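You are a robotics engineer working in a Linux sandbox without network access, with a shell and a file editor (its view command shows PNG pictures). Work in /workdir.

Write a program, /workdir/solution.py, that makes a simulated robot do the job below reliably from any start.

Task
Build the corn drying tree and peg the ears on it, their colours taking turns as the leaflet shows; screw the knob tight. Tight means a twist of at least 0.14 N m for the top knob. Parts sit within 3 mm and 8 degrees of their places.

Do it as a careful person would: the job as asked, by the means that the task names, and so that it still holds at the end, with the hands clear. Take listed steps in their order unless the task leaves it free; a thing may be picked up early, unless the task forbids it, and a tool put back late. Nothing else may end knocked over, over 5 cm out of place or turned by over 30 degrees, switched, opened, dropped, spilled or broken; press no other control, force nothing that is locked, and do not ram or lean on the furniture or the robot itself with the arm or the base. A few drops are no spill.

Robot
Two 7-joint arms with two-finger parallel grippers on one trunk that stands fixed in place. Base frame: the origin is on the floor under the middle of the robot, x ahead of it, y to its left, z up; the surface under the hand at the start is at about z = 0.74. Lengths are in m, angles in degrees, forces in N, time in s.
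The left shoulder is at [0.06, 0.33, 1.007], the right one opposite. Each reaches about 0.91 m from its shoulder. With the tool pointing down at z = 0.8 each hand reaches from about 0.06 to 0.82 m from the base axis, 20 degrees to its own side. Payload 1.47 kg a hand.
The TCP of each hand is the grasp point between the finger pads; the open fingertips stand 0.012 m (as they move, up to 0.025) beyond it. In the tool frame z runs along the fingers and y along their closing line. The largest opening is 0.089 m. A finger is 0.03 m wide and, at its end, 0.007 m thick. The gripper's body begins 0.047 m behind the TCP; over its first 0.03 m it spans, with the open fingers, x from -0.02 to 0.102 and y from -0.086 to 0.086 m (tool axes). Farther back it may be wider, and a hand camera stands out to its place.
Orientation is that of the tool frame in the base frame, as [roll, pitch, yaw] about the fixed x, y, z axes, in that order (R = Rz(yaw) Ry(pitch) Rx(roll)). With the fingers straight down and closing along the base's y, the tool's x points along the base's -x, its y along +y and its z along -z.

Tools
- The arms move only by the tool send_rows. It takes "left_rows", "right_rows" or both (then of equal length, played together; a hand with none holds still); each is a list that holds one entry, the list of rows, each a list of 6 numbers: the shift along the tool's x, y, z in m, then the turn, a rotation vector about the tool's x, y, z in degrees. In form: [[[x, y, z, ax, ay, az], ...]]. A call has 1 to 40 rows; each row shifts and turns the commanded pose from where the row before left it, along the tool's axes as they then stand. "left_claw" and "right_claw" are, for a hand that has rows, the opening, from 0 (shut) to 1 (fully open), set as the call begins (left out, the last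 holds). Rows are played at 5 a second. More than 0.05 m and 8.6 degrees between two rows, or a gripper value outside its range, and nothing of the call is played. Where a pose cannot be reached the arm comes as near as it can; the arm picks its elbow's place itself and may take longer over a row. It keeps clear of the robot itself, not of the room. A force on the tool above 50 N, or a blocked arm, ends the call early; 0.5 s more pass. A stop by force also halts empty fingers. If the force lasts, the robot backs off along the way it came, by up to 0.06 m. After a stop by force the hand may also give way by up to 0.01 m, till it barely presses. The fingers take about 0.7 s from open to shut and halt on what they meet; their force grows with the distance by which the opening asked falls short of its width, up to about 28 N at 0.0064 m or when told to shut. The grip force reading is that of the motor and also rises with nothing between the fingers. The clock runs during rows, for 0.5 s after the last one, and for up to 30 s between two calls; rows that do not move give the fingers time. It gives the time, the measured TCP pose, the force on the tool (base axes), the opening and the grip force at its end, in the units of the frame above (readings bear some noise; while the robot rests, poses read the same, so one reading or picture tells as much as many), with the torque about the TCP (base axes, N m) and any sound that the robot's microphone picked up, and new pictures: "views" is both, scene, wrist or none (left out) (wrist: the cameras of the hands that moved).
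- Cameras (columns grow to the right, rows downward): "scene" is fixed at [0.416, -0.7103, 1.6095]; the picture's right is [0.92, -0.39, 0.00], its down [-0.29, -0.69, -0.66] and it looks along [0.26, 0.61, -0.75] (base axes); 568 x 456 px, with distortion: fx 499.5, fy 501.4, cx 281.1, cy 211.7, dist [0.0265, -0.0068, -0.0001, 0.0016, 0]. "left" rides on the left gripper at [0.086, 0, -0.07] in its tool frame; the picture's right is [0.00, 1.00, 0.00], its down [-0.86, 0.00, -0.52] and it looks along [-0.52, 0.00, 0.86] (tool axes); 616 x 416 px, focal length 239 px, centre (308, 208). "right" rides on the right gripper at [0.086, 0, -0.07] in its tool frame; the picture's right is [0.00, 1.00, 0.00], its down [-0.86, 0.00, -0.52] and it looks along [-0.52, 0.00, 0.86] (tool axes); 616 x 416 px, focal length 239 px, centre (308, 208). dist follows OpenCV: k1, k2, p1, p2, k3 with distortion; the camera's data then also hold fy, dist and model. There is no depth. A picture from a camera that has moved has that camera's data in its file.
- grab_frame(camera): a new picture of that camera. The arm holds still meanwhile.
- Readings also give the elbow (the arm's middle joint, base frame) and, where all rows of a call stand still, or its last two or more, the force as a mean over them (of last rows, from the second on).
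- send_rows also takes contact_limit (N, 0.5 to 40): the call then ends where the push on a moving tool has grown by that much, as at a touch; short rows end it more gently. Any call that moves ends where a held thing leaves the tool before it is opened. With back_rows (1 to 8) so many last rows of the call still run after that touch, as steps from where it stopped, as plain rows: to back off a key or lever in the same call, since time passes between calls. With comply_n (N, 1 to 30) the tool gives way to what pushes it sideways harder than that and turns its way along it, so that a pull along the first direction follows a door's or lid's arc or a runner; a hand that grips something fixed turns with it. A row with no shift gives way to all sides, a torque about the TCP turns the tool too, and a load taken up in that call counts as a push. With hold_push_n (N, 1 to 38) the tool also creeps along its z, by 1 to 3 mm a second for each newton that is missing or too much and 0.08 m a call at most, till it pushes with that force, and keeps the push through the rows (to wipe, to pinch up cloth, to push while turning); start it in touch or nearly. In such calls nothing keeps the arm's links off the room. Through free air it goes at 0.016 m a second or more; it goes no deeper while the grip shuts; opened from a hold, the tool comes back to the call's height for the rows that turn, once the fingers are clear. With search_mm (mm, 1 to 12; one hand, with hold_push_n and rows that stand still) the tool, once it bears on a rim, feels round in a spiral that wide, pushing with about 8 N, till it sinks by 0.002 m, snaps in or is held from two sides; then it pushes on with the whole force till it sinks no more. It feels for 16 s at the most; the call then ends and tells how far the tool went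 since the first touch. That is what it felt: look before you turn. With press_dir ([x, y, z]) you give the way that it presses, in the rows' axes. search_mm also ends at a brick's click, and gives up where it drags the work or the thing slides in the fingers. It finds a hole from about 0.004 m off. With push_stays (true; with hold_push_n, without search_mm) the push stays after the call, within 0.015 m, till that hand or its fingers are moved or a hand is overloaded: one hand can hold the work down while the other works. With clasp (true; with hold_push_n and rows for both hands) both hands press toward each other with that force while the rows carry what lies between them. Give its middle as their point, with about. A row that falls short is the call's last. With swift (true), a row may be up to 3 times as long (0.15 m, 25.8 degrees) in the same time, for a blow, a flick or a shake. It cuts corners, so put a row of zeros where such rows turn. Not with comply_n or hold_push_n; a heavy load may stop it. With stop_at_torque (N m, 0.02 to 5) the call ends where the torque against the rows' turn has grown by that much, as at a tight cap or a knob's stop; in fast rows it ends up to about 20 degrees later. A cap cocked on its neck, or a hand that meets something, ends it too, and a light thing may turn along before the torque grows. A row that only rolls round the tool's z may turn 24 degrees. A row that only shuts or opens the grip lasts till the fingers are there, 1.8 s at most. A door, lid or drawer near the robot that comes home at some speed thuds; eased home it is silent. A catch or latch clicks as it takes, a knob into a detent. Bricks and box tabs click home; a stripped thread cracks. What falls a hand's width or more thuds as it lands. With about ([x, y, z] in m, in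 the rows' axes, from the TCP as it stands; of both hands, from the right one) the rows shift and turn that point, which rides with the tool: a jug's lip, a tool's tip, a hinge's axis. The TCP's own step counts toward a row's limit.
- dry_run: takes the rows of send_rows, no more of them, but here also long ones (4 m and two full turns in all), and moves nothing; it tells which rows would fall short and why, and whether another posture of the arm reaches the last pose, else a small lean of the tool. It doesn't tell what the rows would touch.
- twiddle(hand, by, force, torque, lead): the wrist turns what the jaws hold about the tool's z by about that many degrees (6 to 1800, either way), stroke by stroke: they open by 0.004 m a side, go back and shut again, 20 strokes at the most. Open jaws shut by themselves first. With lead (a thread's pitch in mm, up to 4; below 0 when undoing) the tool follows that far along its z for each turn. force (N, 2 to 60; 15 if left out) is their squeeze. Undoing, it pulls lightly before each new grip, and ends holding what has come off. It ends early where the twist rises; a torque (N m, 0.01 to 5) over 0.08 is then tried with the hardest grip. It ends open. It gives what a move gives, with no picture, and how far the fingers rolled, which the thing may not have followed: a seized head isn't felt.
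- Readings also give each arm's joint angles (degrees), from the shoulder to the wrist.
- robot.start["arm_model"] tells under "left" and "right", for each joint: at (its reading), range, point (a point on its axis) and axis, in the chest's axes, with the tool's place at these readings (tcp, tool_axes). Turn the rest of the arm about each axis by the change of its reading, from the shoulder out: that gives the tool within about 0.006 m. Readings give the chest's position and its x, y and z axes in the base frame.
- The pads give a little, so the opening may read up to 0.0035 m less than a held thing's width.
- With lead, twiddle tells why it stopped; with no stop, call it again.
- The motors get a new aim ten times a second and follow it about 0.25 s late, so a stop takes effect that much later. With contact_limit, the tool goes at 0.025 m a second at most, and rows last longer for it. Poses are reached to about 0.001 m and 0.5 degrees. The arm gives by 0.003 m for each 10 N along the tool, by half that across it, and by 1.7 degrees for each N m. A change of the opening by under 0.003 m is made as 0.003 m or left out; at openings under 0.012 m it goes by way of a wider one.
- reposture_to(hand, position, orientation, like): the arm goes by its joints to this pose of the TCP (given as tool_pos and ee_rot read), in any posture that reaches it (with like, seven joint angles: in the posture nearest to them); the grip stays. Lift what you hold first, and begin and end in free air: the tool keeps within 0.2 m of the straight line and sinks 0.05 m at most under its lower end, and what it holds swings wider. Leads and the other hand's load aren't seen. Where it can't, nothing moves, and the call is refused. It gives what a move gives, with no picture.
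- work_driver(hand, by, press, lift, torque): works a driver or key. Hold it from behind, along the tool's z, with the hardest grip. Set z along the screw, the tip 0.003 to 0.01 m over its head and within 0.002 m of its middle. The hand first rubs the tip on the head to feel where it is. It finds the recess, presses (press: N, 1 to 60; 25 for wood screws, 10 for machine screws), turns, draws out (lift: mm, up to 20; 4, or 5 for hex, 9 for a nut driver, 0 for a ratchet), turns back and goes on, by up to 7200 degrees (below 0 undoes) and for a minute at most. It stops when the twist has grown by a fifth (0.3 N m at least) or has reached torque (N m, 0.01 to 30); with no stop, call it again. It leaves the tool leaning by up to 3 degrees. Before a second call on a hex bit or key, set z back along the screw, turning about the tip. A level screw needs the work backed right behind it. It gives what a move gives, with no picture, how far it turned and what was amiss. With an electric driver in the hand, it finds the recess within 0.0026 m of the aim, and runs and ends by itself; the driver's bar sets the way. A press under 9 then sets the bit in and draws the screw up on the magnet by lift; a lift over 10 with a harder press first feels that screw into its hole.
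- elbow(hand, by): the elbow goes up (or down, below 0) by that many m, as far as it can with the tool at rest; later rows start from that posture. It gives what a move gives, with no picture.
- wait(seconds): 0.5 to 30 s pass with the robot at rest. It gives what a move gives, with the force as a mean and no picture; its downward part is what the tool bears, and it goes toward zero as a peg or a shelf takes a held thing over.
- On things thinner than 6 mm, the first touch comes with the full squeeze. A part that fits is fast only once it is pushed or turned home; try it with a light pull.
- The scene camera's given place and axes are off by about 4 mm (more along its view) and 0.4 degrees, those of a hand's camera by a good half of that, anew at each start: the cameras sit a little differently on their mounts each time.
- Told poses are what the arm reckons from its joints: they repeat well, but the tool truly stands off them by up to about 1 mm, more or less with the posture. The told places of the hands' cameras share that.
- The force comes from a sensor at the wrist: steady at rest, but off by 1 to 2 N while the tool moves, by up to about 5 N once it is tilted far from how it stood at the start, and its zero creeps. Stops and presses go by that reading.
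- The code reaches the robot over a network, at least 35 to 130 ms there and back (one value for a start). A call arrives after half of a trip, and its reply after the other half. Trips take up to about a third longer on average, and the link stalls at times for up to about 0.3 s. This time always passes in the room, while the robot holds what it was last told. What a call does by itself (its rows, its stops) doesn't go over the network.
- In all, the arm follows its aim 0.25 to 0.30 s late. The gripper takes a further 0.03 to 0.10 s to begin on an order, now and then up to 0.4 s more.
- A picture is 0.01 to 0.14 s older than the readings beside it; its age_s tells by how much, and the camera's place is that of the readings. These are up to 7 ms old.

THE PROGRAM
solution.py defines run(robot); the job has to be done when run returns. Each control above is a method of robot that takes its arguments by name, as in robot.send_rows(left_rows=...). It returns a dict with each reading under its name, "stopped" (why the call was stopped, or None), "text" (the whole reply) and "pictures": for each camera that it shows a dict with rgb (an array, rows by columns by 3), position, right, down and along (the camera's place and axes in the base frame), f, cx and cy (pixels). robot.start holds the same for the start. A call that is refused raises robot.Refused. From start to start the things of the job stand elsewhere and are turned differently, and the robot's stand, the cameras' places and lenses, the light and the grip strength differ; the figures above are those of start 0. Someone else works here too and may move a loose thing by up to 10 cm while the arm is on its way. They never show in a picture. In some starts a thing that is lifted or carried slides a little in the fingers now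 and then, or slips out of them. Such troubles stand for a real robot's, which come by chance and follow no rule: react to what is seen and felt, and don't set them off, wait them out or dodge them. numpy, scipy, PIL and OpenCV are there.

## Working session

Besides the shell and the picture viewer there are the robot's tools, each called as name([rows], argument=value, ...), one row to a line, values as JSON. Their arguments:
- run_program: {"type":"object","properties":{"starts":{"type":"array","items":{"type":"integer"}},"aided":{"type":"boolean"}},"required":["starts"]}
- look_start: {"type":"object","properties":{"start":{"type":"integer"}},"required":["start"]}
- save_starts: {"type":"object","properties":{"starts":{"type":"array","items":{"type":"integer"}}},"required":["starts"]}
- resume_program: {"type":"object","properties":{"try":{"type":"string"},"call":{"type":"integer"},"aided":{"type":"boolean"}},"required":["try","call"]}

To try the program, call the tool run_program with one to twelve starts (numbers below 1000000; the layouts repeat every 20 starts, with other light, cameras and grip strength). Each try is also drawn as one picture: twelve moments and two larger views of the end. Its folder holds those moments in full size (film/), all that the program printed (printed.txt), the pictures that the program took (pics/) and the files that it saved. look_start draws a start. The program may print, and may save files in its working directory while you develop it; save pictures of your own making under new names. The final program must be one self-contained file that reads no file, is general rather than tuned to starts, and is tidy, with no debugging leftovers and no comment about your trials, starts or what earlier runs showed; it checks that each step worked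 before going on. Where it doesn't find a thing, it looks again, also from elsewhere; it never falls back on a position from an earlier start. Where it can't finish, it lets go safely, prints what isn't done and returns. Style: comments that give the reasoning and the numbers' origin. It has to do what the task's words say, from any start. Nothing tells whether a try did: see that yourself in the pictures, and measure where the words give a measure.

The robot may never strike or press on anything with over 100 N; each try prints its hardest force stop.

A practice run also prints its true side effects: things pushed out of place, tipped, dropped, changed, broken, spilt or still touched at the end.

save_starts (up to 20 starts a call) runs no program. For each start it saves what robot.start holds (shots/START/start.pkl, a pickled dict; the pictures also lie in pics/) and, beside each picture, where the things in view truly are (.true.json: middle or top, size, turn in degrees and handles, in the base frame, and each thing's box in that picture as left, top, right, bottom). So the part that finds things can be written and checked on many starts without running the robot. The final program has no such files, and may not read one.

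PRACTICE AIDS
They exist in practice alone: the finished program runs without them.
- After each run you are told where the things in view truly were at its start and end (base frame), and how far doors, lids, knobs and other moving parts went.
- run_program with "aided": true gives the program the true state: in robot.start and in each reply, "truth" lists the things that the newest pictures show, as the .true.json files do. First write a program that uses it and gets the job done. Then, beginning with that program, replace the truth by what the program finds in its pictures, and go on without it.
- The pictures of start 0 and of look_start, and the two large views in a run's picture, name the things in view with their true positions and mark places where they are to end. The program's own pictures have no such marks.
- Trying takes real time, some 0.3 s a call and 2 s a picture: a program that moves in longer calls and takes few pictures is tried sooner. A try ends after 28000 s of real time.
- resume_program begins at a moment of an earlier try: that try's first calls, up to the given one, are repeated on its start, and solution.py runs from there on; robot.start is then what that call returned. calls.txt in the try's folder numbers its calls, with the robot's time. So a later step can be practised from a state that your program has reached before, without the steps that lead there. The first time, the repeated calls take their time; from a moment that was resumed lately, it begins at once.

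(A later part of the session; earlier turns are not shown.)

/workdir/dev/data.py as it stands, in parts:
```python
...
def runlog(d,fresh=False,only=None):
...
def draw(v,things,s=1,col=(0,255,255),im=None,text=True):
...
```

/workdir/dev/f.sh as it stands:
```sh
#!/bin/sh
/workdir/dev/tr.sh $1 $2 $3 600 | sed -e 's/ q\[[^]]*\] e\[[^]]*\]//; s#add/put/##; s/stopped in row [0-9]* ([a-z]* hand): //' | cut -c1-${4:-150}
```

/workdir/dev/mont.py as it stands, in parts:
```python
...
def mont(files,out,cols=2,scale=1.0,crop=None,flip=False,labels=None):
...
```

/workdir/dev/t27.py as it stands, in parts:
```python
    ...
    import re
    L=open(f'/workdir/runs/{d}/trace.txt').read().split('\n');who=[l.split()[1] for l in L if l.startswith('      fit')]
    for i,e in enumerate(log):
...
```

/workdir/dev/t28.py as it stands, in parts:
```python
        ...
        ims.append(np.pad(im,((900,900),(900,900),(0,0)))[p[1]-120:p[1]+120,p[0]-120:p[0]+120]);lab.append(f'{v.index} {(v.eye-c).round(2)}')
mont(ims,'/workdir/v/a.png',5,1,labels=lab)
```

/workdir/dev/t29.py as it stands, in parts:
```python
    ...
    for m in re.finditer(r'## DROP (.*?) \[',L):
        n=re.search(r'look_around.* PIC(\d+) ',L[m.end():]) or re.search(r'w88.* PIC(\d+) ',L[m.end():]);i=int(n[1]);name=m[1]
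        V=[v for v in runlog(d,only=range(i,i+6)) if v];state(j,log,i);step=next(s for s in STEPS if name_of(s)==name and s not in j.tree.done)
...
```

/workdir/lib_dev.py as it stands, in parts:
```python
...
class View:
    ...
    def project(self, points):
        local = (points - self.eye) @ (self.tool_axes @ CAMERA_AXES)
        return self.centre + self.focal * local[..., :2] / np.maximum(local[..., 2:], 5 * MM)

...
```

run_program(starts=[100,102,103,104,106,107,108,110,111,114,115,118], aided=true)

```text
start 100: the program ran to its end; ended at 1077 s after 283 calls; force stops 0; side effects: none; picture: runs/013_start100/film.png
truly, at the start (base frame, m): drying tree foot middle [0.616, -0.098, 0.827], turned -176.0 degrees; short spacer middle [0.448, -0.064, 0.754], turned -92.0 degrees; large peg wheel middle [0.538, -0.357, 0.758], turned -91.0 degrees; yellow corn ear middle [0.78, 0.364, 0.772], turned 71.0 degrees; red corn ear middle [0.514, 0.212, 0.776], turned -110.0 degrees; yellow corn ear middle [0.781, 0.256, 0.772], turned 32.0 degrees; red corn ear middle [0.444, 0.369, 0.772], turned -14.0 degrees; yellow corn ear middle [0.462, 0.127, 0.776], turned 112.0 degrees; red corn ear middle [0.595, 0.22, 0.776], turned -90.0 degrees; yellow corn ear middle [0.627, 0.386, 0.772], turned 38.0 degrees; red corn ear middle [0.595, 0.154, 0.776], turned -90.0 degrees; long spacer middle [0.445, -0.177, 0.774], turned -92.0 degrees; small peg wheel middle [0.72, -0.36, 0.758], turned -91.0 degrees; purple corn ear middle [0.784, 0.196, 0.772], turned -3.0 degrees; cream corn ear middle [0.634, 0.295, 0.776], turned 119.0 degrees; purple corn ear middle [0.513, 0.278, 0.776], turned -67.0 degrees
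truly, at the end (base frame, m): drying tree foot middle [0.616, -0.098, 0.827], turned -176.0 degrees; short spacer middle [0.616, -0.098, 0.767], turned -83.0 degrees; large peg wheel middle [0.616, -0.098, 0.791], turned -69.0 degrees; yellow corn ear middle [0.707, -0.062, 0.817], turned 72.0 degrees; red corn ear middle [0.527, -0.059, 0.817], turned -143.0 degrees; yellow corn ear middle [0.652, -0.189, 0.817], turned -5.0 degrees; red corn ear middle [0.655, -0.008, 0.817], turned -48.0 degrees; yellow corn ear middle [0.58, -0.007, 0.817], turned 107.0 degrees; red corn ear middle [0.577, -0.187, 0.817], turned -115.0 degrees; yellow corn ear middle [0.524, -0.134, 0.817], turned -6.0 degrees; red corn ear middle [0.706, -0.137, 0.817], turned -109.0 degrees; long spacer middle [0.616, -0.099, 0.833], turned -136.0 degrees; small peg wheel middle [0.616, -0.098, 0.877], turned -38.0 degrees; purple corn ear middle [0.67, -0.077, 0.903], turned 32.0 degrees; cream corn ear middle [0.624, -0.042, 0.903], turned 134.0 degrees; purple corn ear middle [0.571, -0.063, 0.903], turned -102.0 degrees
DROP short spacer [ 0.53 -0.08  0.91] 64.4
Mishap: dev
DROP small wheel [ 0.7  -0.27  0.9 ] 393.7
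Mishap: dev
DROP knob [ 0.62 -0.1   0.97] 480.9
Mishap: dev
Mishap: the cream ear cannot be put in place with this grip
Mishap: the cream ear cannot be put in place with this grip
Done: the tree is built, the knob is tight and all ears are pegged.
real 2121 cpu 176 pics 116

start 102: the program ran to its end; ended at 692 s after 209 calls; force stops 0; side effects: none; picture: runs/013_start102/film.png
truly, at the start (base frame, m): drying tree foot middle [0.571, -0.033, 0.827], turned -98.0 degrees; short spacer middle [0.338, -0.045, 0.754], turned -92.0 degrees; large peg wheel middle [0.439, -0.341, 0.758], turned -89.0 degrees; yellow corn ear middle [0.625, 0.286, 0.776], turned -90.0 degrees; red corn ear middle [0.416, 0.232, 0.776], turned -63.0 degrees; yellow corn ear middle [0.681, 0.257, 0.772], turned 25.0 degrees; red corn ear middle [0.408, 0.36, 0.772], turned -78.0 degrees; yellow corn ear middle [0.379, 0.136, 0.776], turned -176.0 degrees; red corn ear middle [0.685, 0.319, 0.772], turned 9.0 degrees; yellow corn ear middle [0.567, 0.4, 0.772], turned -139.0 degrees; red corn ear middle [0.495, 0.154, 0.776], turned -90.0 degrees; long spacer middle [0.333, -0.157, 0.774], turned -92.0 degrees; small peg wheel middle [0.621, -0.339, 0.758], turned -89.0 degrees; purple corn ear middle [0.614, 0.17, 0.776], turned 65.0 degrees; cream corn ear middle [0.568, 0.246, 0.776], turned 134.0 degrees; purple corn ear middle [0.47, 0.365, 0.772], turned 101.0 degrees
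truly, at the end (base frame, m): drying tree foot middle [0.575, -0.038, 0.827], turned -92.0 degrees; short spacer middle [0.575, -0.039, 0.767], turned -83.0 degrees; large peg wheel middle [0.575, -0.039, 0.791], turned -63.0 degrees; yellow corn ear middle [0.488, -0.084, 0.816], turned 154.0 degrees; red corn ear middle [0.481, -0.009, 0.816], turned 156.0 degrees; yellow corn ear middle [0.531, 0.049, 0.817], turned 13.0 degrees; red corn ear middle [0.605, 0.054, 0.817], turned -156.0 degrees; yellow corn ear middle [0.62, -0.125, 0.817], turned 97.0 degrees; red corn ear middle [0.546, -0.132, 0.817], turned -97.0 degrees; yellow corn ear middle [0.626, 0.091, 0.755], turned 79.0 degrees; red corn ear middle [0.747, -0.02, 0.755], turned 131.0 degrees; long spacer middle [0.575, -0.038, 0.833], turned -106.0 degrees; small peg wheel middle [0.575, -0.039, 0.877], turned -35.0 degrees; purple corn ear middle [0.613, 0.17, 0.776], turned 66.0 degrees; cream corn ear middle [0.567, 0.246, 0.776], turned 134.0 degrees; purple corn ear middle [0.47, 0.365, 0.772], turned 101.0 degrees
DROP short spacer [ 0.5  -0.04  0.94] 62.4
Mishap: dev
DROP knob [ 0.57 -0.03  0.97] 442.8
Mishap: dev
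Mishap: the right hand fell short of its aim
Mishap: the tree is not to be seen
Mishap: the tree is not to be seen
Not done: the tree lacks 1 x knob, 3 x purple ear, 3 x cream ear
Not done: the knob is not tight.
real 1316 cpu 134 pics 100

start 103: the program ran to its end; ended at 765 s after 213 calls; force stops 0; side effects: none; picture: runs/013_start103/film.png
truly, at the start (base frame, m): drying tree foot middle [0.502, 0.069, 0.827], turned -70.0 degrees; short spacer middle [0.304, 0.066, 0.754], turned -91.0 degrees; large peg wheel middle [0.388, -0.26, 0.758], turned -90.0 degrees; yellow corn ear middle [0.586, 0.401, 0.776], turned -37.0 degrees; red corn ear middle [0.312, 0.477, 0.772], turned -66.0 degrees; yellow corn ear middle [0.596, 0.459, 0.772], turned 56.0 degrees; red corn ear middle [0.337, 0.396, 0.776], turned 115.0 degrees; yellow corn ear middle [0.315, 0.254, 0.776], turned -90.0 degrees; red corn ear middle [0.445, 0.32, 0.776], turned -90.0 degrees; yellow corn ear middle [0.5, 0.465, 0.772], turned 93.0 degrees; red corn ear middle [0.365, 0.227, 0.776], turned -157.0 degrees; long spacer middle [0.301, -0.047, 0.774], turned -91.0 degrees; small peg wheel middle [0.57, -0.26, 0.758], turned -90.0 degrees; purple corn ear middle [0.554, 0.293, 0.776], turned 121.0 degrees; cream corn ear middle [0.445, 0.386, 0.776], turned -90.0 degrees; purple corn ear middle [0.398, 0.343, 0.776], turned -72.0 degrees
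truly, at the end (base frame, m): drying tree foot middle [0.502, 0.069, 0.827], turned -70.0 degrees; large peg wheel middle [0.502, 0.069, 0.791], turned -67.0 degrees; red corn ear middle [0.538, 0.16, 0.817], turned -121.0 degrees; yellow corn ear middle [0.411, 0.031, 0.817], turned -27.0 degrees; red corn ear middle [0.465, -0.021, 0.817], turned 60.0 degrees; yellow corn ear middle [0.54, -0.021, 0.817], turned -106.0 degrees; red corn ear middle [0.412, 0.105, 0.817], turned -126.0 degrees; yellow corn ear middle [0.592, 0.107, 0.817], turned 57.0 degrees; red corn ear middle [0.592, 0.032, 0.817], turned -173.0 degrees; long spacer middle [0.502, 0.069, 0.833], turned -106.0 degrees; small peg wheel middle [0.502, 0.069, 0.877], turned -67.0 degrees; purple corn ear middle [0.446, 0.076, 0.903], turned 56.0 degrees; purple corn ear middle [0.537, 0.115, 0.903], turned -56.0 degrees; cream corn ear middle [0.48, 0.122, 0.903], turned 144.0 degrees; purple corn ear middle [0.525, 0.016, 0.903], turned 139.0 degrees; cream corn ear middle [0.559, 0.062, 0.903], turned 22.0 degrees
DROP knob [0.45 0.08 0.95] 368.2
Mishap: dev
Done: the tree is built, the knob is tight and all ears are pegged.
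real 1673 cpu 57 pics 80

start 104: the program ran to its end; ended at 669 s after 200 calls; force stops 0; side effects: none; picture: runs/013_start104/film.png
truly, at the start (base frame, m): drying tree foot middle [0.606, -0.058, 0.827], turned -2.0 degrees; short spacer middle [0.41, 0.032, 0.754], turned -93.0 degrees; large peg wheel middle [0.488, -0.319, 0.758], turned -93.0 degrees; yellow corn ear middle [0.657, 0.271, 0.776], turned 18.0 degrees; red corn ear middle [0.437, 0.429, 0.772], turned -17.0 degrees; yellow corn ear middle [0.668, 0.361, 0.776], turned -62.0 degrees; red corn ear middle [0.489, 0.398, 0.772], turned 91.0 degrees; yellow corn ear middle [0.415, 0.204, 0.776], turned -90.0 degrees; red corn ear middle [0.545, 0.27, 0.776], turned -90.0 degrees; yellow corn ear middle [0.548, 0.427, 0.772], turned -70.0 degrees; red corn ear middle [0.545, 0.204, 0.776], turned -90.0 degrees; long spacer middle [0.405, -0.081, 0.774], turned -93.0 degrees; small peg wheel middle [0.67, -0.328, 0.758], turned -93.0 degrees; purple corn ear middle [0.73, 0.279, 0.772], turned 141.0 degrees; cream corn ear middle [0.545, 0.336, 0.776], turned -90.0 degrees; purple corn ear middle [0.4, 0.297, 0.776], turned 73.0 degrees
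truly, at the end (base frame, m): drying tree foot middle [0.594, -0.02, 0.827], turned -30.0 degrees; short spacer middle [0.595, -0.019, 0.767], turned -124.0 degrees; large peg wheel middle [0.595, -0.019, 0.791], turned -70.0 degrees; yellow corn ear middle [0.499, -0.11, 0.755], turned -96.0 degrees; red corn ear middle [0.715, -0.064, 0.755], turned 58.0 degrees; yellow corn ear middle [0.438, -0.144, 0.754], turned -41.0 degrees; red corn ear middle [0.651, -0.435, 0.759], turned -101.0 degrees; yellow corn ear middle [0.696, 0.143, 0.755], turned -74.0 degrees; red corn ear middle [0.66, -0.179, 0.755], turned -173.0 degrees; yellow corn ear middle [0.831, -0.039, 0.754], turned 132.0 degrees; red corn ear middle [0.535, 0.044, 0.794], turned -40.0 degrees; long spacer middle [0.594, -0.02, 0.833], turned 167.0 degrees; small peg wheel middle [0.594, -0.02, 0.877], turned 140.0 degrees; purple corn ear middle [0.73, 0.279, 0.772], turned 141.0 degrees; cream corn ear middle [0.544, 0.337, 0.776], turned -90.0 degrees; purple corn ear middle [0.399, 0.298, 0.776], turned 73.0 degrees
DROP small wheel [ 0.63 -0.17  0.94] 338.9
Mishap: dev
DROP washer [ 0.6  -0.06  0.97] 402.6
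Mishap: dev
Mishap: the foot did not come along
Mishap: the tree is not to be seen
Mishap: the tree is not to be seen
Not done: the tree lacks 1 x washer, 1 x knob, 3 x purple ear, 3 x cream ear
Not done: the knob is not tight.
real 1230 cpu 130 pics 100

start 106: the program ran to its end; ended at 777 s after 237 calls; force stops 0; side effects: none; picture: runs/013_start106/film.png
truly, at the start (base frame, m): drying tree foot middle [0.599, 0.049, 0.827], turned -94.0 degrees; short spacer middle [0.36, 0.039, 0.754], turned -86.0 degrees; large peg wheel middle [0.438, -0.31, 0.758], turned -90.0 degrees; yellow corn ear middle [0.497, 0.251, 0.776], turned -161.0 degrees; red corn ear middle [0.37, 0.252, 0.776], turned -80.0 degrees; yellow corn ear middle [0.667, 0.395, 0.772], turned 128.0 degrees; red corn ear middle [0.474, 0.426, 0.772], turned -73.0 degrees; yellow corn ear middle [0.365, 0.204, 0.776], turned -90.0 degrees; red corn ear middle [0.679, 0.254, 0.772], turned -154.0 degrees; yellow corn ear middle [0.56, 0.336, 0.776], turned -90.0 degrees; red corn ear middle [0.495, 0.204, 0.776], turned -90.0 degrees; long spacer middle [0.369, -0.074, 0.774], turned -86.0 degrees; small peg wheel middle [0.62, -0.31, 0.758], turned -90.0 degrees; purple corn ear middle [0.592, 0.412, 0.772], turned -35.0 degrees; cream corn ear middle [0.495, 0.336, 0.776], turned -90.0 degrees; purple corn ear middle [0.406, 0.31, 0.776], turned -106.0 degrees
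truly, at the end (base frame, m): drying tree foot middle [0.587, -0.054, 0.827], turned -13.0 degrees; short spacer middle [0.587, -0.054, 0.767], turned 3.0 degrees; large peg wheel middle [0.587, -0.054, 0.791], turned -15.0 degrees; yellow corn ear middle [0.503, -0.104, 0.817], turned -26.0 degrees; red corn ear middle [0.562, -0.149, 0.817], turned -53.0 degrees; yellow corn ear middle [0.537, 0.03, 0.817], turned -176.0 degrees; red corn ear middle [0.493, -0.029, 0.817], turned -28.0 degrees; yellow corn ear middle [0.671, -0.005, 0.817], turned 26.0 degrees; red corn ear middle [0.681, -0.079, 0.817], turned -102.0 degrees; yellow corn ear middle [0.637, -0.138, 0.817], turned -41.0 degrees; red corn ear middle [0.611, 0.04, 0.817], turned 17.0 degrees; long spacer middle [0.587, -0.054, 0.833], turned 1.0 degrees; small peg wheel middle [0.587, -0.054, 0.877], turned 28.0 degrees; purple corn ear middle [0.592, 0.412, 0.772], turned -35.0 degrees; cream corn ear middle [0.495, 0.336, 0.776], turned -90.0 degrees; purple corn ear middle [0.406, 0.31, 0.776], turned -106.0 degrees
DROP large wheel [ 0.55 -0.06  0.96] 83.3
Mishap: dev
DROP small wheel [ 0.61 -0.17  0.91] 358.7
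Mishap: dev
DROP washer [0.6  0.05 0.97] 429.6
Mishap: dev
DROP knob [0.6  0.05 0.97] 488.9
Mishap: dev
Mishap: the foot did not come along
Mishap: the tree is not to be seen
Mishap: the tree is not to be seen
Not done: the tree lacks 1 x knob, 3 x purple ear, 3 x cream ear
Not done: the knob is not tight.
real 1385 cpu 164 pics 120

start 107: the program ran to its end; ended at 937 s after 255 calls; force stops 0; side effects: none; picture: runs/013_start107/film.png
truly, at the start (base frame, m): drying tree foot middle [0.563, 0.094, 0.827], turned 175.0 degrees; short spacer middle [0.403, 0.033, 0.754], turned -96.0 degrees; large peg wheel middle [0.488, -0.26, 0.758], turned -90.0 degrees; yellow corn ear middle [0.734, 0.461, 0.772], turned 164.0 degrees; red corn ear middle [0.428, 0.337, 0.776], turned 166.0 degrees; yellow corn ear middle [0.638, 0.337, 0.776], turned 99.0 degrees; red corn ear middle [0.383, 0.457, 0.772], turned -7.0 degrees; yellow corn ear middle [0.415, 0.254, 0.776], turned -90.0 degrees; red corn ear middle [0.545, 0.32, 0.776], turned -90.0 degrees; yellow corn ear middle [0.602, 0.41, 0.776], turned -59.0 degrees; red corn ear middle [0.674, 0.23, 0.776], turned 38.0 degrees; long spacer middle [0.39, -0.079, 0.774], turned -96.0 degrees; small peg wheel middle [0.67, -0.26, 0.758], turned -90.0 degrees; purple corn ear middle [0.687, 0.369, 0.776], turned 88.0 degrees; cream corn ear middle [0.595, 0.489, 0.772], turned -74.0 degrees; purple corn ear middle [0.482, 0.466, 0.772], turned 116.0 degrees
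truly, at the end (base frame, m): drying tree foot middle [0.562, 0.094, 0.827], turned 175.0 degrees; large peg wheel middle [0.562, 0.094, 0.791], turned -36.0 degrees; yellow corn ear middle [0.466, 0.079, 0.817], turned 122.0 degrees; red corn ear middle [0.483, 0.15, 0.817], turned 170.0 degrees; yellow corn ear middle [0.546, 0.191, 0.817], turned 73.0 degrees; red corn ear middle [0.619, 0.174, 0.817], turned -48.0 degrees; yellow corn ear middle [0.578, -0.003, 0.817], turned -86.0 degrees; red corn ear middle [0.505, 0.015, 0.817], turned -123.0 degrees; yellow corn ear middle [0.659, 0.11, 0.817], turned -84.0 degrees; red corn ear middle [0.642, 0.037, 0.817], turned 41.0 degrees; long spacer middle [0.563, 0.094, 0.833], turned -103.0 degrees; small peg wheel middle [0.563, 0.094, 0.877], turned -50.0 degrees; purple corn ear middle [0.526, 0.138, 0.903], turned 62.0 degrees; cream corn ear middle [0.582, 0.149, 0.903], turned -90.0 degrees; purple corn ear middle [0.619, 0.105, 0.903], turned 82.0 degrees; cream corn ear middle [0.506, 0.084, 0.903], turned 12.0 degrees
DROP short spacer [0.48 0.06 0.91] 59.7
Mishap: dev
DROP large wheel [ 0.54 -0.02  0.96] 285.5
Mishap: dev
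Done: the tree is built, the knob is tight and all ears are pegged.
real 1942 cpu 120 pics 94

start 108: the program ran to its end; ended at 775 s after 219 calls; force stops 0; side effects: none; picture: runs/013_start108/film.png
truly, at the start (base frame, m): drying tree foot middle [0.515, -0.109, 0.827], turned -108.0 degrees; short spacer middle [0.345, -0.038, 0.754], turned -93.0 degrees; large peg wheel middle [0.438, -0.36, 0.758], turned -90.0 degrees; yellow corn ear middle [0.625, 0.258, 0.776], turned -21.0 degrees; red corn ear middle [0.434, 0.349, 0.772], turned -45.0 degrees; yellow corn ear middle [0.606, 0.364, 0.772], turned -103.0 degrees; red corn ear middle [0.328, 0.345, 0.772], turned 91.0 degrees; yellow corn ear middle [0.365, 0.154, 0.776], turned -90.0 degrees; red corn ear middle [0.495, 0.22, 0.776], turned -90.0 degrees; yellow corn ear middle [0.566, 0.267, 0.776], turned -176.0 degrees; red corn ear middle [0.519, 0.147, 0.776], turned -91.0 degrees; long spacer middle [0.339, -0.15, 0.774], turned -93.0 degrees; small peg wheel middle [0.62, -0.36, 0.758], turned -90.0 degrees; purple corn ear middle [0.61, 0.195, 0.776], turned 174.0 degrees; cream corn ear middle [0.542, 0.357, 0.772], turned 98.0 degrees; purple corn ear middle [0.45, 0.237, 0.776], turned -81.0 degrees
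truly, at the end (base frame, m): drying tree foot middle [0.515, -0.109, 0.827], turned -108.0 degrees; large peg wheel middle [0.515, -0.109, 0.791], turned -60.0 degrees; yellow corn ear middle [0.466, -0.024, 0.817], turned -7.0 degrees; red corn ear middle [0.54, -0.014, 0.817], turned -92.0 degrees; yellow corn ear middle [0.6, -0.059, 0.817], turned -137.0 degrees; red corn ear middle [0.49, -0.203, 0.817], turned 63.0 degrees; yellow corn ear middle [0.564, -0.194, 0.817], turned -146.0 degrees; red corn ear middle [0.421, -0.083, 0.817], turned -144.0 degrees; yellow corn ear middle [0.43, -0.157, 0.817], turned 128.0 degrees; red corn ear middle [0.609, -0.134, 0.817], turned -156.0 degrees; long spacer middle [0.515, -0.109, 0.833], turned -142.0 degrees; small peg wheel middle [0.515, -0.108, 0.877], turned -60.0 degrees; purple corn ear middle [0.573, -0.108, 0.903], turned -161.0 degrees; cream corn ear middle [0.544, -0.058, 0.903], turned 54.0 degrees; purple corn ear middle [0.487, -0.059, 0.903], turned -106.0 degrees; cream corn ear middle [0.457, -0.108, 0.903], turned 62.0 degrees
DROP large wheel [ 0.48 -0.22  0.96] 92.0
Mishap: dev
DROP knob [ 0.4  -0.02  0.89] 432.9
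Mishap: dev
Done: the tree is built, the knob is tight and all ears are pegged.
real 1717 cpu 59 pics 84

start 110: the program ran to its end; ended at 782 s after 217 calls; force stops 0; side effects: none; picture: runs/013_start110/film.png
truly, at the start (base frame, m): drying tree foot middle [0.593, 0.016, 0.827], turned 48.0 degrees; short spacer middle [0.408, 0.077, 0.754], turned -92.0 degrees; large peg wheel middle [0.49, -0.273, 0.758], turned -90.0 degrees; yellow corn ear middle [0.735, 0.272, 0.772], turned -153.0 degrees; red corn ear middle [0.481, 0.468, 0.772], turned -42.0 degrees; yellow corn ear middle [0.61, 0.32, 0.776], turned -90.0 degrees; red corn ear middle [0.455, 0.374, 0.776], turned 120.0 degrees; yellow corn ear middle [0.415, 0.254, 0.776], turned -90.0 degrees; red corn ear middle [0.545, 0.32, 0.776], turned -90.0 degrees; yellow corn ear middle [0.61, 0.386, 0.776], turned -90.0 degrees; red corn ear middle [0.661, 0.24, 0.776], turned -163.0 degrees; long spacer middle [0.404, -0.036, 0.774], turned -92.0 degrees; small peg wheel middle [0.672, -0.275, 0.758], turned -90.0 degrees; purple corn ear middle [0.699, 0.458, 0.772], turned 97.0 degrees; cream corn ear middle [0.572, 0.493, 0.772], turned 4.0 degrees; purple corn ear middle [0.525, 0.37, 0.776], turned 171.0 degrees
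truly, at the end (base frame, m): drying tree foot middle [0.593, 0.016, 0.827], turned 48.0 degrees; large peg wheel middle [0.593, 0.016, 0.791], turned -90.0 degrees; yellow corn ear middle [0.593, -0.081, 0.817], turned 154.0 degrees; red corn ear middle [0.663, 0.085, 0.817], turned -75.0 degrees; yellow corn ear middle [0.495, 0.016, 0.817], turned -84.0 degrees; red corn ear middle [0.524, -0.052, 0.817], turned 76.0 degrees; yellow corn ear middle [0.594, 0.114, 0.817], turned -95.0 degrees; red corn ear middle [0.524, 0.086, 0.817], turned -55.0 degrees; yellow corn ear middle [0.692, 0.015, 0.817], turned -94.0 degrees; red corn ear middle [0.662, -0.053, 0.817], turned -178.0 degrees; long spacer middle [0.594, 0.016, 0.833], turned -115.0 degrees; small peg wheel middle [0.593, 0.016, 0.877], turned -59.0 degrees; purple corn ear middle [0.651, 0.017, 0.903], turned 72.0 degrees; cream corn ear middle [0.621, 0.066, 0.903], turned -92.0 degrees; purple corn ear middle [0.564, 0.066, 0.903], turned 136.0 degrees; cream corn ear middle [0.535, 0.015, 0.903], turned -123.0 degrees
DROP short spacer [0.53 0.04 0.93] 59.5
Mishap: dev
DROP large wheel [0.59 0.02 0.98] 140.7
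Mishap: dev
DROP knob [0.59 0.02 0.97] 457.0
Mishap: dev
Done: the tree is built, the knob is tight and all ears are pegged.
real 1718 cpu 73 pics 88

start 111: the program ran to its end; ended at 630 s after 196 calls; force stops 0; side effects: none; picture: runs/013_start111/film.png
truly, at the start (base frame, m): drying tree foot middle [0.572, -0.12, 0.827], turned 101.0 degrees; short spacer middle [0.341, -0.104, 0.754], turned -93.0 degrees; large peg wheel middle [0.432, -0.424, 0.758], turned -94.0 degrees; yellow corn ear middle [0.633, 0.262, 0.776], turned -139.0 degrees; red corn ear middle [0.47, 0.233, 0.776], turned -23.0 degrees; yellow corn ear middle [0.56, 0.17, 0.776], turned -90.0 degrees; red corn ear middle [0.347, 0.256, 0.776], turned -67.0 degrees; yellow corn ear middle [0.351, 0.079, 0.776], turned -7.0 degrees; red corn ear middle [0.685, 0.19, 0.772], turned -60.0 degrees; yellow corn ear middle [0.395, 0.334, 0.772], turned -45.0 degrees; red corn ear middle [0.495, 0.104, 0.776], turned -90.0 degrees; long spacer middle [0.334, -0.216, 0.774], turned -93.0 degrees; small peg wheel middle [0.613, -0.438, 0.758], turned -94.0 degrees; purple corn ear middle [0.625, 0.17, 0.776], turned -90.0 degrees; cream corn ear middle [0.539, 0.295, 0.772], turned -161.0 degrees; purple corn ear middle [0.43, 0.17, 0.776], turned -90.0 degrees
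truly, at the end (base frame, m): drying tree foot middle [0.583, -0.126, 0.827], turned 111.0 degrees; short spacer middle [0.583, -0.126, 0.767], turned -96.0 degrees; large peg wheel middle [0.583, -0.126, 0.791], turned -54.0 degrees; yellow corn ear middle [0.608, 0.021, 0.755], turned 114.0 degrees; red corn ear middle [0.487, -0.111, 0.817], turned 157.0 degrees; yellow corn ear middle [0.526, -0.047, 0.817], turned -146.0 degrees; red corn ear middle [0.599, -0.029, 0.817], turned -114.0 degrees; yellow corn ear middle [0.64, -0.205, 0.817], turned -64.0 degrees; red corn ear middle [0.568, -0.222, 0.817], turned 123.0 degrees; yellow corn ear middle [0.504, -0.184, 0.817], turned -139.0 degrees; red corn ear middle [0.68, -0.142, 0.817], turned -120.0 degrees; long spacer middle [0.583, -0.126, 0.833], turned -87.0 degrees; small peg wheel middle [0.583, -0.126, 0.877], turned -48.0 degrees; purple corn ear middle [0.625, 0.17, 0.776], turned -90.0 degrees; cream corn ear middle [0.539, 0.295, 0.772], turned -161.0 degrees; purple corn ear middle [0.43, 0.17, 0.776], turned -90.0 degrees
DROP knob [ 0.51 -0.1   0.94] 387.5
Mishap: dev
Mishap: the right hand fell short of its aim
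Mishap: the tree is not to be seen
Mishap: the tree is not to be seen
Not done: the tree lacks 1 x knob, 3 x purple ear, 3 x cream ear
Not done: the knob is not tight.
real 1150 cpu 101 pics 93

start 114: the program ran to its end; ended at 709 s after 197 calls; force stops 0; side effects: tree knob on the floor; picture: runs/013_start114/film.png
truly, at the start (base frame, m): drying tree foot middle [0.589, 0.016, 0.827], turned 177.0 degrees; short spacer middle [0.405, 0.063, 0.754], turned -85.0 degrees; large peg wheel middle [0.492, -0.237, 0.758], turned -92.0 degrees; yellow corn ear middle [0.655, 0.461, 0.772], turned -126.0 degrees; red corn ear middle [0.375, 0.458, 0.772], turned -129.0 degrees; yellow corn ear middle [0.734, 0.381, 0.772], turned 5.0 degrees; red corn ear middle [0.415, 0.386, 0.776], turned -90.0 degrees; yellow corn ear middle [0.415, 0.254, 0.776], turned -90.0 degrees; red corn ear middle [0.543, 0.272, 0.776], turned -147.0 degrees; yellow corn ear middle [0.59, 0.34, 0.776], turned -1.0 degrees; red corn ear middle [0.692, 0.241, 0.776], turned 176.0 degrees; long spacer middle [0.415, -0.049, 0.774], turned -85.0 degrees; small peg wheel middle [0.674, -0.242, 0.758], turned -92.0 degrees; purple corn ear middle [0.64, 0.328, 0.776], turned -27.0 degrees; cream corn ear middle [0.545, 0.386, 0.776], turned -90.0 degrees; purple corn ear middle [0.478, 0.478, 0.772], turned 32.0 degrees
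truly, at the end (base frame, m): drying tree foot middle [0.589, 0.016, 0.827], turned 177.0 degrees; short spacer middle [0.588, 0.016, 0.767], turned -61.0 degrees; large peg wheel middle [0.588, 0.017, 0.791], turned -91.0 degrees; yellow corn ear middle [0.686, 0.015, 0.817], turned -172.0 degrees; red corn ear middle [0.659, 0.084, 0.817], turned -153.0 degrees; yellow corn ear middle [0.491, 0.019, 0.817], turned -40.0 degrees; red corn ear middle [0.518, -0.051, 0.817], turned -137.0 degrees; yellow corn ear middle [0.586, -0.081, 0.817], turned -119.0 degrees; red corn ear middle [0.52, 0.087, 0.817], turned -145.0 degrees; yellow corn ear middle [0.591, 0.114, 0.817], turned -17.0 degrees; red corn ear middle [0.656, -0.054, 0.817], turned 159.0 degrees; long spacer middle [0.589, 0.016, 0.833], turned -143.0 degrees; small peg wheel middle [0.589, 0.017, 0.877], turned -62.0 degrees; cream corn ear middle [0.545, 0.386, 0.776], turned -90.0 degrees; purple corn ear middle [0.478, 0.478, 0.772], turned 32.0 degrees; cream corn ear middle [0.48, 0.386, 0.776], turned -90.0 degrees
DROP short spacer [0.59 0.02 0.97] 58.8
Mishap: dev
DROP large wheel [0.59 0.02 0.98] 139.6
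Mishap: dev
DROP knob [0.59 0.02 0.97] 470.9
Mishap: dev
Mishap: the knob is no longer where it was
Mishap: the knob is no longer where it was
Mishap: no knob is to be seen
Not done: the tree lacks 1 x knob, 3 x purple ear, 3 x cream ear
Not done: the knob is not tight.
real 1296 cpu 181 pics 94

start 115: the program ran to its end; ended at 782 s after 235 calls; force stops 0; side effects: none; picture: runs/013_start115/film.png
truly, at the start (base frame, m): drying tree foot middle [0.625, -0.066, 0.827], turned -36.0 degrees; short spacer middle [0.441, -0.041, 0.754], turned -94.0 degrees; large peg wheel middle [0.538, -0.36, 0.758], turned -90.0 degrees; yellow corn ear middle [0.781, 0.297, 0.772], turned -179.0 degrees; red corn ear middle [0.469, 0.376, 0.772], turned 59.0 degrees; yellow corn ear middle [0.729, 0.304, 0.776], turned 110.0 degrees; red corn ear middle [0.495, 0.242, 0.776], turned -165.0 degrees; yellow corn ear middle [0.448, 0.139, 0.776], turned 148.0 degrees; red corn ear middle [0.595, 0.22, 0.776], turned -90.0 degrees; yellow corn ear middle [0.663, 0.312, 0.776], turned -173.0 degrees; red corn ear middle [0.595, 0.154, 0.776], turned -90.0 degrees; long spacer middle [0.434, -0.154, 0.774], turned -94.0 degrees; small peg wheel middle [0.72, -0.36, 0.758], turned -90.0 degrees; purple corn ear middle [0.709, 0.228, 0.776], turned 53.0 degrees; cream corn ear middle [0.65, 0.252, 0.776], turned 60.0 degrees; purple corn ear middle [0.528, 0.383, 0.772], turned -31.0 degrees
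truly, at the end (base frame, m): drying tree foot middle [0.593, -0.114, 0.827], turned -69.0 degrees; short spacer middle [0.593, -0.114, 0.767], turned -87.0 degrees; large peg wheel middle [0.592, -0.114, 0.791], turned -99.0 degrees; yellow corn ear middle [0.608, -0.017, 0.817], turned 115.0 degrees; red corn ear middle [0.673, -0.057, 0.817], turned -15.0 degrees; yellow corn ear middle [0.69, -0.13, 0.817], turned 26.0 degrees; red corn ear middle [0.535, -0.034, 0.817], turned 97.0 degrees; yellow corn ear middle [0.577, -0.21, 0.817], turned 76.0 degrees; red corn ear middle [0.513, -0.171, 0.817], turned -144.0 degrees; yellow corn ear middle [0.496, -0.098, 0.817], turned 65.0 degrees; red corn ear middle [0.65, -0.193, 0.817], turned -147.0 degrees; long spacer middle [0.592, -0.114, 0.833], turned -135.0 degrees; small peg wheel middle [0.592, -0.114, 0.877], turned -100.0 degrees; purple corn ear middle [0.708, 0.228, 0.776], turned 53.0 degrees; cream corn ear middle [0.649, 0.252, 0.776], turned 59.0 degrees; purple corn ear middle [0.528, 0.383, 0.772], turned -31.0 degrees
DROP short spacer [ 0.59 -0.06  0.95] 63.3
Mishap: dev
DROP large wheel [ 0.58 -0.21  0.94] 151.7
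Mishap: dev
DROP small wheel [ 0.69 -0.27  0.9 ] 438.6
Mishap: dev
DROP knob [ 0.59 -0.05  0.96] 529.5
Mishap: dev
Mishap: the foot did not come along
Mishap: the tree is not to be seen
Mishap: the tree is not to be seen
Not done: the tree lacks 1 x knob, 3 x purple ear, 3 x cream ear
Not done: the knob is not tight.
real 1371 cpu 155 pics 114

start 118: the program ran to its end; ended at 837 s after 225 calls; force stops 0; side effects: none; picture: runs/013_start118/film.png
truly, at the start (base frame, m): drying tree foot middle [0.602, -0.139, 0.827], turned 7.0 degrees; short spacer middle [0.402, -0.06, 0.754], turned -85.0 degrees; large peg wheel middle [0.493, -0.417, 0.758], turned -90.0 degrees; yellow corn ear middle [0.713, 0.311, 0.772], turned 167.0 degrees; red corn ear middle [0.482, 0.261, 0.776], turned -77.0 degrees; yellow corn ear middle [0.73, 0.228, 0.772], turned 136.0 degrees; red corn ear middle [0.535, 0.216, 0.776], turned 9.0 degrees; yellow corn ear middle [0.415, 0.104, 0.776], turned -90.0 degrees; red corn ear middle [0.545, 0.17, 0.776], turned -90.0 degrees; yellow corn ear middle [0.54, 0.327, 0.772], turned 28.0 degrees; red corn ear middle [0.522, 0.095, 0.776], turned 160.0 degrees; long spacer middle [0.411, -0.172, 0.774], turned -85.0 degrees; small peg wheel middle [0.675, -0.418, 0.758], turned -90.0 degrees; purple corn ear middle [0.673, 0.211, 0.776], turned 18.0 degrees; cream corn ear middle [0.613, 0.299, 0.772], turned 159.0 degrees; purple corn ear middle [0.368, 0.293, 0.772], turned 146.0 degrees
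truly, at the end (base frame, m): drying tree foot middle [0.549, -0.131, 0.827], turned 8.0 degrees; short spacer middle [0.549, -0.131, 0.767], turned -34.0 degrees; large peg wheel middle [0.549, -0.131, 0.791], turned -55.0 degrees; yellow corn ear middle [0.629, -0.075, 0.817], turned 131.0 degrees; red corn ear middle [0.566, -0.035, 0.817], turned -113.0 degrees; yellow corn ear middle [0.493, -0.05, 0.817], turned 110.0 degrees; red corn ear middle [0.531, -0.228, 0.817], turned 30.0 degrees; red corn ear middle [0.453, -0.114, 0.817], turned -153.0 degrees; yellow corn ear middle [0.468, -0.186, 0.817], turned -28.0 degrees; red corn ear middle [0.644, -0.148, 0.817], turned -178.0 degrees; long spacer middle [0.549, -0.131, 0.833], turned -101.0 degrees; small peg wheel middle [0.549, -0.132, 0.877], turned -55.0 degrees; purple corn ear middle [0.673, 0.211, 0.776], turned 18.0 degrees; cream corn ear middle [0.613, 0.299, 0.772], turned 159.0 degrees; purple corn ear middle [0.368, 0.293, 0.772], turned 146.0 degrees; cream corn ear middle [0.472, 0.148, 0.776], turned -93.0 degrees
Mishap: the foot is no longer where it was
DROP short spacer [ 0.55 -0.13  0.97] 112.5
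Mishap: dev
DROP knob [ 0.55 -0.13  0.97] 600.2
Mishap: dev
Mishap: the knob is no longer where it was
Mishap: the knob is no longer where it was
Mishap: no knob is to be seen
Not done: the tree lacks 1 x knob, 3 x purple ear, 3 x cream ear
Not done: the knob is not tight.
real 1477 cpu 215 pics 104
```

```bash
cd /workdir; c(){ sed -e 's/ q\[[^]]*\] e\[[^]]*\]//; s#add/put/##; s/stopped in row [0-9]* ([a-z]* hand): //' | cut -c1-170; }; for r in 102 104 106 111 115; do echo == $r; grep "slide_foot" runs/013_start$r/trace.txt | grep -v "travel\|_move1" | c | head -5; done; echo; grep -B9 "cannot be put" runs/013_start100/trace.txt | c | cut -c1-140
```

```text
== 102
475.7 r take/slide_foot/reach_down/feel [569.9 -32.1 924.6] h120 t0 w39.6 F[ 0.3 -0.4  0.1] Tz-0.01  
476.9 r add/take/slide_foot/set_opening [570.  -32.3 924.9] h120 t0 w7.6 F[ 0.  -0.4  0.5] Tz0.01  
480.9 r add/take/slide_foot/feel [630.5  -0.9 944.7] h120 t-0 w10.8 F[-8.8 -9.1 23.5] Tz0.09  
483.2 r add/take/slide_foot/set_opening [628.1  -6.8 942.8] h120 t-1 w41.2 F[-6.3 -6.2 -0.4] Tz0.03  
== 104
443.5 r take/slide_foot/reach_down/feel [606.2 -57.6 919.9] h-30 t24 w40.0 F[0.4 0.2 0.1] Tz-0.03  
444.6 r add/take/slide_foot/set_opening [606.1 -57.9 920.1] h-30 t24 w8.1 F[-0.3 -0.8  0.3] Tz0.01  
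450.8 r add/take/slide_foot/feel [690.5  26.9 938.8] h-30 t24 w16.6 F[-4.3 -3.5 18.2] Tz0.0  
453.5 r add/take/slide_foot/set_opening [691.8  26.9 949.5] h-30 t25 w40.0 F[ 0.2  0.1 -0.1] Tz-0.02  heard: thud
467.9 r take/slide_foot/reach_down/feel [605.9 -56.2 919. ] h-30 t24 w40.0 F[0.1 0.1 0.1] Tz-0.02  
== 106
567.1 r take/slide_foot/reach_down/feel [599.9  48.1 928.2] h-0 t12 w40.0 F[-0.2 -0.1  0.5] Tz-0.01  
568.4 r add/take/slide_foot/set_opening [599.7  48.3 928. ] h-0 t12 w7.7 F[-0.3 -0.1  0.6] Tz-0.01  
575.0 r add/take/slide_foot/feel [605.4 -68.8 932.6] h1 t12 w7.7 F[-6.4 11.5  4.7] Tz-0.09  
576.7 r add/take/slide_foot/set_opening [605.6 -69.  932.5] h1 t12 w40.0 F[-0.5 -0.1  0.3] Tz-0.01  
== 111
419.2 r take/slide_foot/reach_down/feel [ 572.2 -118.   925.2] h-50 t0 w40.0 F[1.  0.1 0.2] Tz0.0  
420.5 r add/take/slide_foot/set_opening [ 571.8 -118.4  925.2] h-50 t-0 w7.6 F[-1.3 -1.4  0.5] Tz0.01  
426.2 r add/take/slide_foot/feel [653.3 -41.9 944. ] h-50 t1 w11.5 F[-5.3 -3.8 22.9] Tz-0.05  
428.2 r add/take/slide_foot/set_opening [651.4 -48.2 945.6] h-50 t1 w41.0 F[-4.5 -5.4  2.4] Tz-0.01  
== 115
567.0 r take/slide_foot/reach_down/feel [626.9 -65.8 925.5] h-30 t0 w39.9 F[ 0.9 -0.7  0.2] Tz0.02  
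568.5 r add/take/slide_foot/set_opening [626.5 -66.7 925. ] h-30 t-0 w7.6 F[-1.2 -2.5  0.5] Tz0.03  
573.9 r add/take/slide_foot/feel [ 570.  -138.3  938.1] h-29 t1 w8.9 F[ 6.7 11.8  9.9] Tz0.13  
576.3 r add/take/slide_foot/set_opening [ 569.6 -132.1  936.3] h-29 t1 w40.3 F[ 0.5 -0.5  0.1] Tz0.01  right hand out of reach, approached as far as the arm can: row 1 (r

      fit place_exactly cream ear [602.7  95.4 754. ] d[-0.2 -0.7 -1.6] ax[ -2.2 -56.9] yaw-2.2 s0.48 n1
      fit place_exactly cream ear [602.8 100.4 759.1] d[0.9 0.7 1.9] ax[ -1.  -57.2] yaw-1.0 s0.54 n1
      fit place_exactly cream ear [602.3  92.1 752.8] d[0.4 5.9 2.1] ax[  2.5 -38. ] yaw1.1 s0.54 n1
      fit place_exactly cream ear [604.9  68.6 750.8] d[-0.1 -0.1  0. ] ax[-17.9 -28.1] yaw-5.3 s0.40 n1
      fit place_exactly cream ear [593.1  83.  750.2] d[ 1.8 -0.8 -0.6] ax[ 15.3 -27.4] yaw4.6 s0.23 n1
      fit place_exactly cream ear [604.1  63.4 744. ] d[0.7 1.5 0. ] ax[0. 0.] yaw0.0 s0.32 n1
      fit place_exactly cream ear [604.9  95.6 755.7] d[-0.7 -0.  -1.5] ax[-13.1 -55.7] yaw-13.2 s0.37 n1
878.1 l bring_closer/pick/reach_down/feel [603.1  70.3 771.4] h88 t-10 w40.3 F[ 0.9 -0.6  0.1] Tz-0.02  
879.2 l bring_closer/pick/grip/set_opening [603.2  70.3 771.8] h88 t-10 w30.4 F[ 0.7 -0.4  0.2] Tz-0.01  
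## Mishap: the cream ear cannot be put in place with this grip
--
      fit place_exactly cream ear [592.1  39.4 760.5] d[-0.1  0.7  2.3] ax[26.3 50.1] yaw-27.7 s0.79 n1
      fit place_exactly cream ear [592.2  39.5 761.3] d[1.2 0.2 4.1] ax[26.4 50.3] yaw-27.7 s0.76 n1
      fit place_exactly cream ear [595.4  47.2 750.4] d[ 0.7  0.7 -0.3] ax[15.9 28.1] yaw-4.6 s0.59 n1
      fit place_exactly cream ear [614.7  78.9 749.3] d[ 0.3 -2.1 -1.4] ax[-14.9 -24.9] yaw-5.0 s0.52 n1
      fit place_exactly cream ear [614.9  96.4 759.8] d[-0.1  0.4  2.6] ax[-16.1 -54.8] yaw-16.4 s0.51 n1
      fit place_exactly cream ear [618.   84.7 757. ] d[-0.2 -2.1 -0.2] ax[-29.8 -48.9] yaw-31.4 s0.47 n1
      fit place_exactly cream ear [626.   90.2 760.3] d[-1.8  2.5  3. ] ax[-36.2 -44.1] yaw-39.5 s0.49 n1
948.1 l bring_closer/pick/reach_down/feel [605.6  66.2 769.3] h-118 t58 w40.9 F[ 1.5 -1.1 -0.7] Tz-0.2  
949.1 l bring_closer/pick/grip/set_opening [605.5  66.3 769.3] h-117 t58 w30.1 F[ 1.9 -0.7 -0.5] Tz-0.21  
## Mishap: the cream ear cannot be put in place with this grip
```

```bash
cd /workdir/dev; for r in 100 102 103 106 108 110 111 114 115 118; do echo -n "$r: "; sed -n '/DROP knob/,$p' ../runs/013_start$r/trace.txt | sed '/pick\|slide_foot\|tighten/q' | grep "fit .* knob" | sort -t s -k5 | awk '{for(i=1;i<=NF;i++) if($i ~ /^s0/) print $i, $0}' | sort -r | head -1 | sed 's/ \+/ /g' | cut -c1-120; done; python3 - <<'EOF'
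from data import *
ims=[];lab=[]
for r in (102,104,106,111,115,118):
    d=f'013_start{r}';L=open(f'/workdir/runs/{d}/trace.txt').read();import re
    L=L[L.rindex('## DROP'):];i=int(re.search(r'w88.* PIC(\d+) ',L)[1]);V=[v for v in runlog(d,only=range(i,i+6)) if v]
    c=np.array([t['centre'] for v in V for t in v.e['truth'] if 'foot' in t['name']][0]);c[2]=.78
    v=min(V,key=lambda v:np.linalg.norm(v.project(c)-[308,150]));p=(v.project(c)*1.5).astype(int)+900;v.rgb=(255*(v.rgb/255)**0.7).astype(np.uint8)
    ims.append(np.pad(draw(v,[],1.5),((900,900),(900,900),(0,0)))[p[1]-190:p[1]+190,p[0]-190:p[0]+190]);lab.append(f'{r}:{v.index}')
mont(ims,'/workdir/v/a.png',3,1,labels=lab)
EOF
```

```text
100: s0.92 fit <genexpr> knob [616.3 -97.9 906.1] d[-0.2 -0.2 -0.4] ax[0. 0.] yaw0.0 s0.92 n1
102: s0.86 fit place_exactly knob [ 481.6 -107.2 753.7] d[ 1.1 -0.8 -2.9] ax[-49.4 -28.2] yaw-60.3 s0.86 n5
103: s0.85 fit place_exactly knob [365.2 86.1 754.3] d[ 0.2 -0.2 -0.1] ax[-51.1 -25.9] yaw-63.1 s0.85 n1
106: s0.57 fit place_exactly knob [576.5 119.5 750.6] d[ 2.6 2.4 -6. ] ax[ 56.2 -11.3] yaw78.6 s0.57 n12
108: s0.91 fit place_exactly knob [352.5 17.2 744. ] d[-0. -0.3 0. ] ax[0. 0.] yaw0.0 s0.91 n4
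110: s0.92 fit <genexpr> knob [593.6 15.2 906.9] d[ 0.7 -0.8 0.4] ax[0. 0.] yaw0.0 s0.92 n1
111: s0.94 fit place_exactly knob [448.7 -70. 757.4] d[ 1.3 -0.6 0.8] ax[22.1 52.8] yaw-22.7 s0.94 n5
114: s0.66 fit place_exactly knob [ 324.4 -237.1 758.6] d[ 0.4 -0.7 2. ] ax[ 0.4 -57.3] yaw0.4 s0.66 n3
115: s0.78 fit place_exactly knob [552.3 7.8 740. ] d[ 0.8 -0.7 0. ] ax[0. 0.] yaw0.0 s0.78 n6
118: s0.64 fit place_exactly knob [ 324.1 -239.8 758.1] d[ 1.6 -0.9 1.5] ax[ -0.8 -57.3] yaw-0.8 s0.64 n3
```

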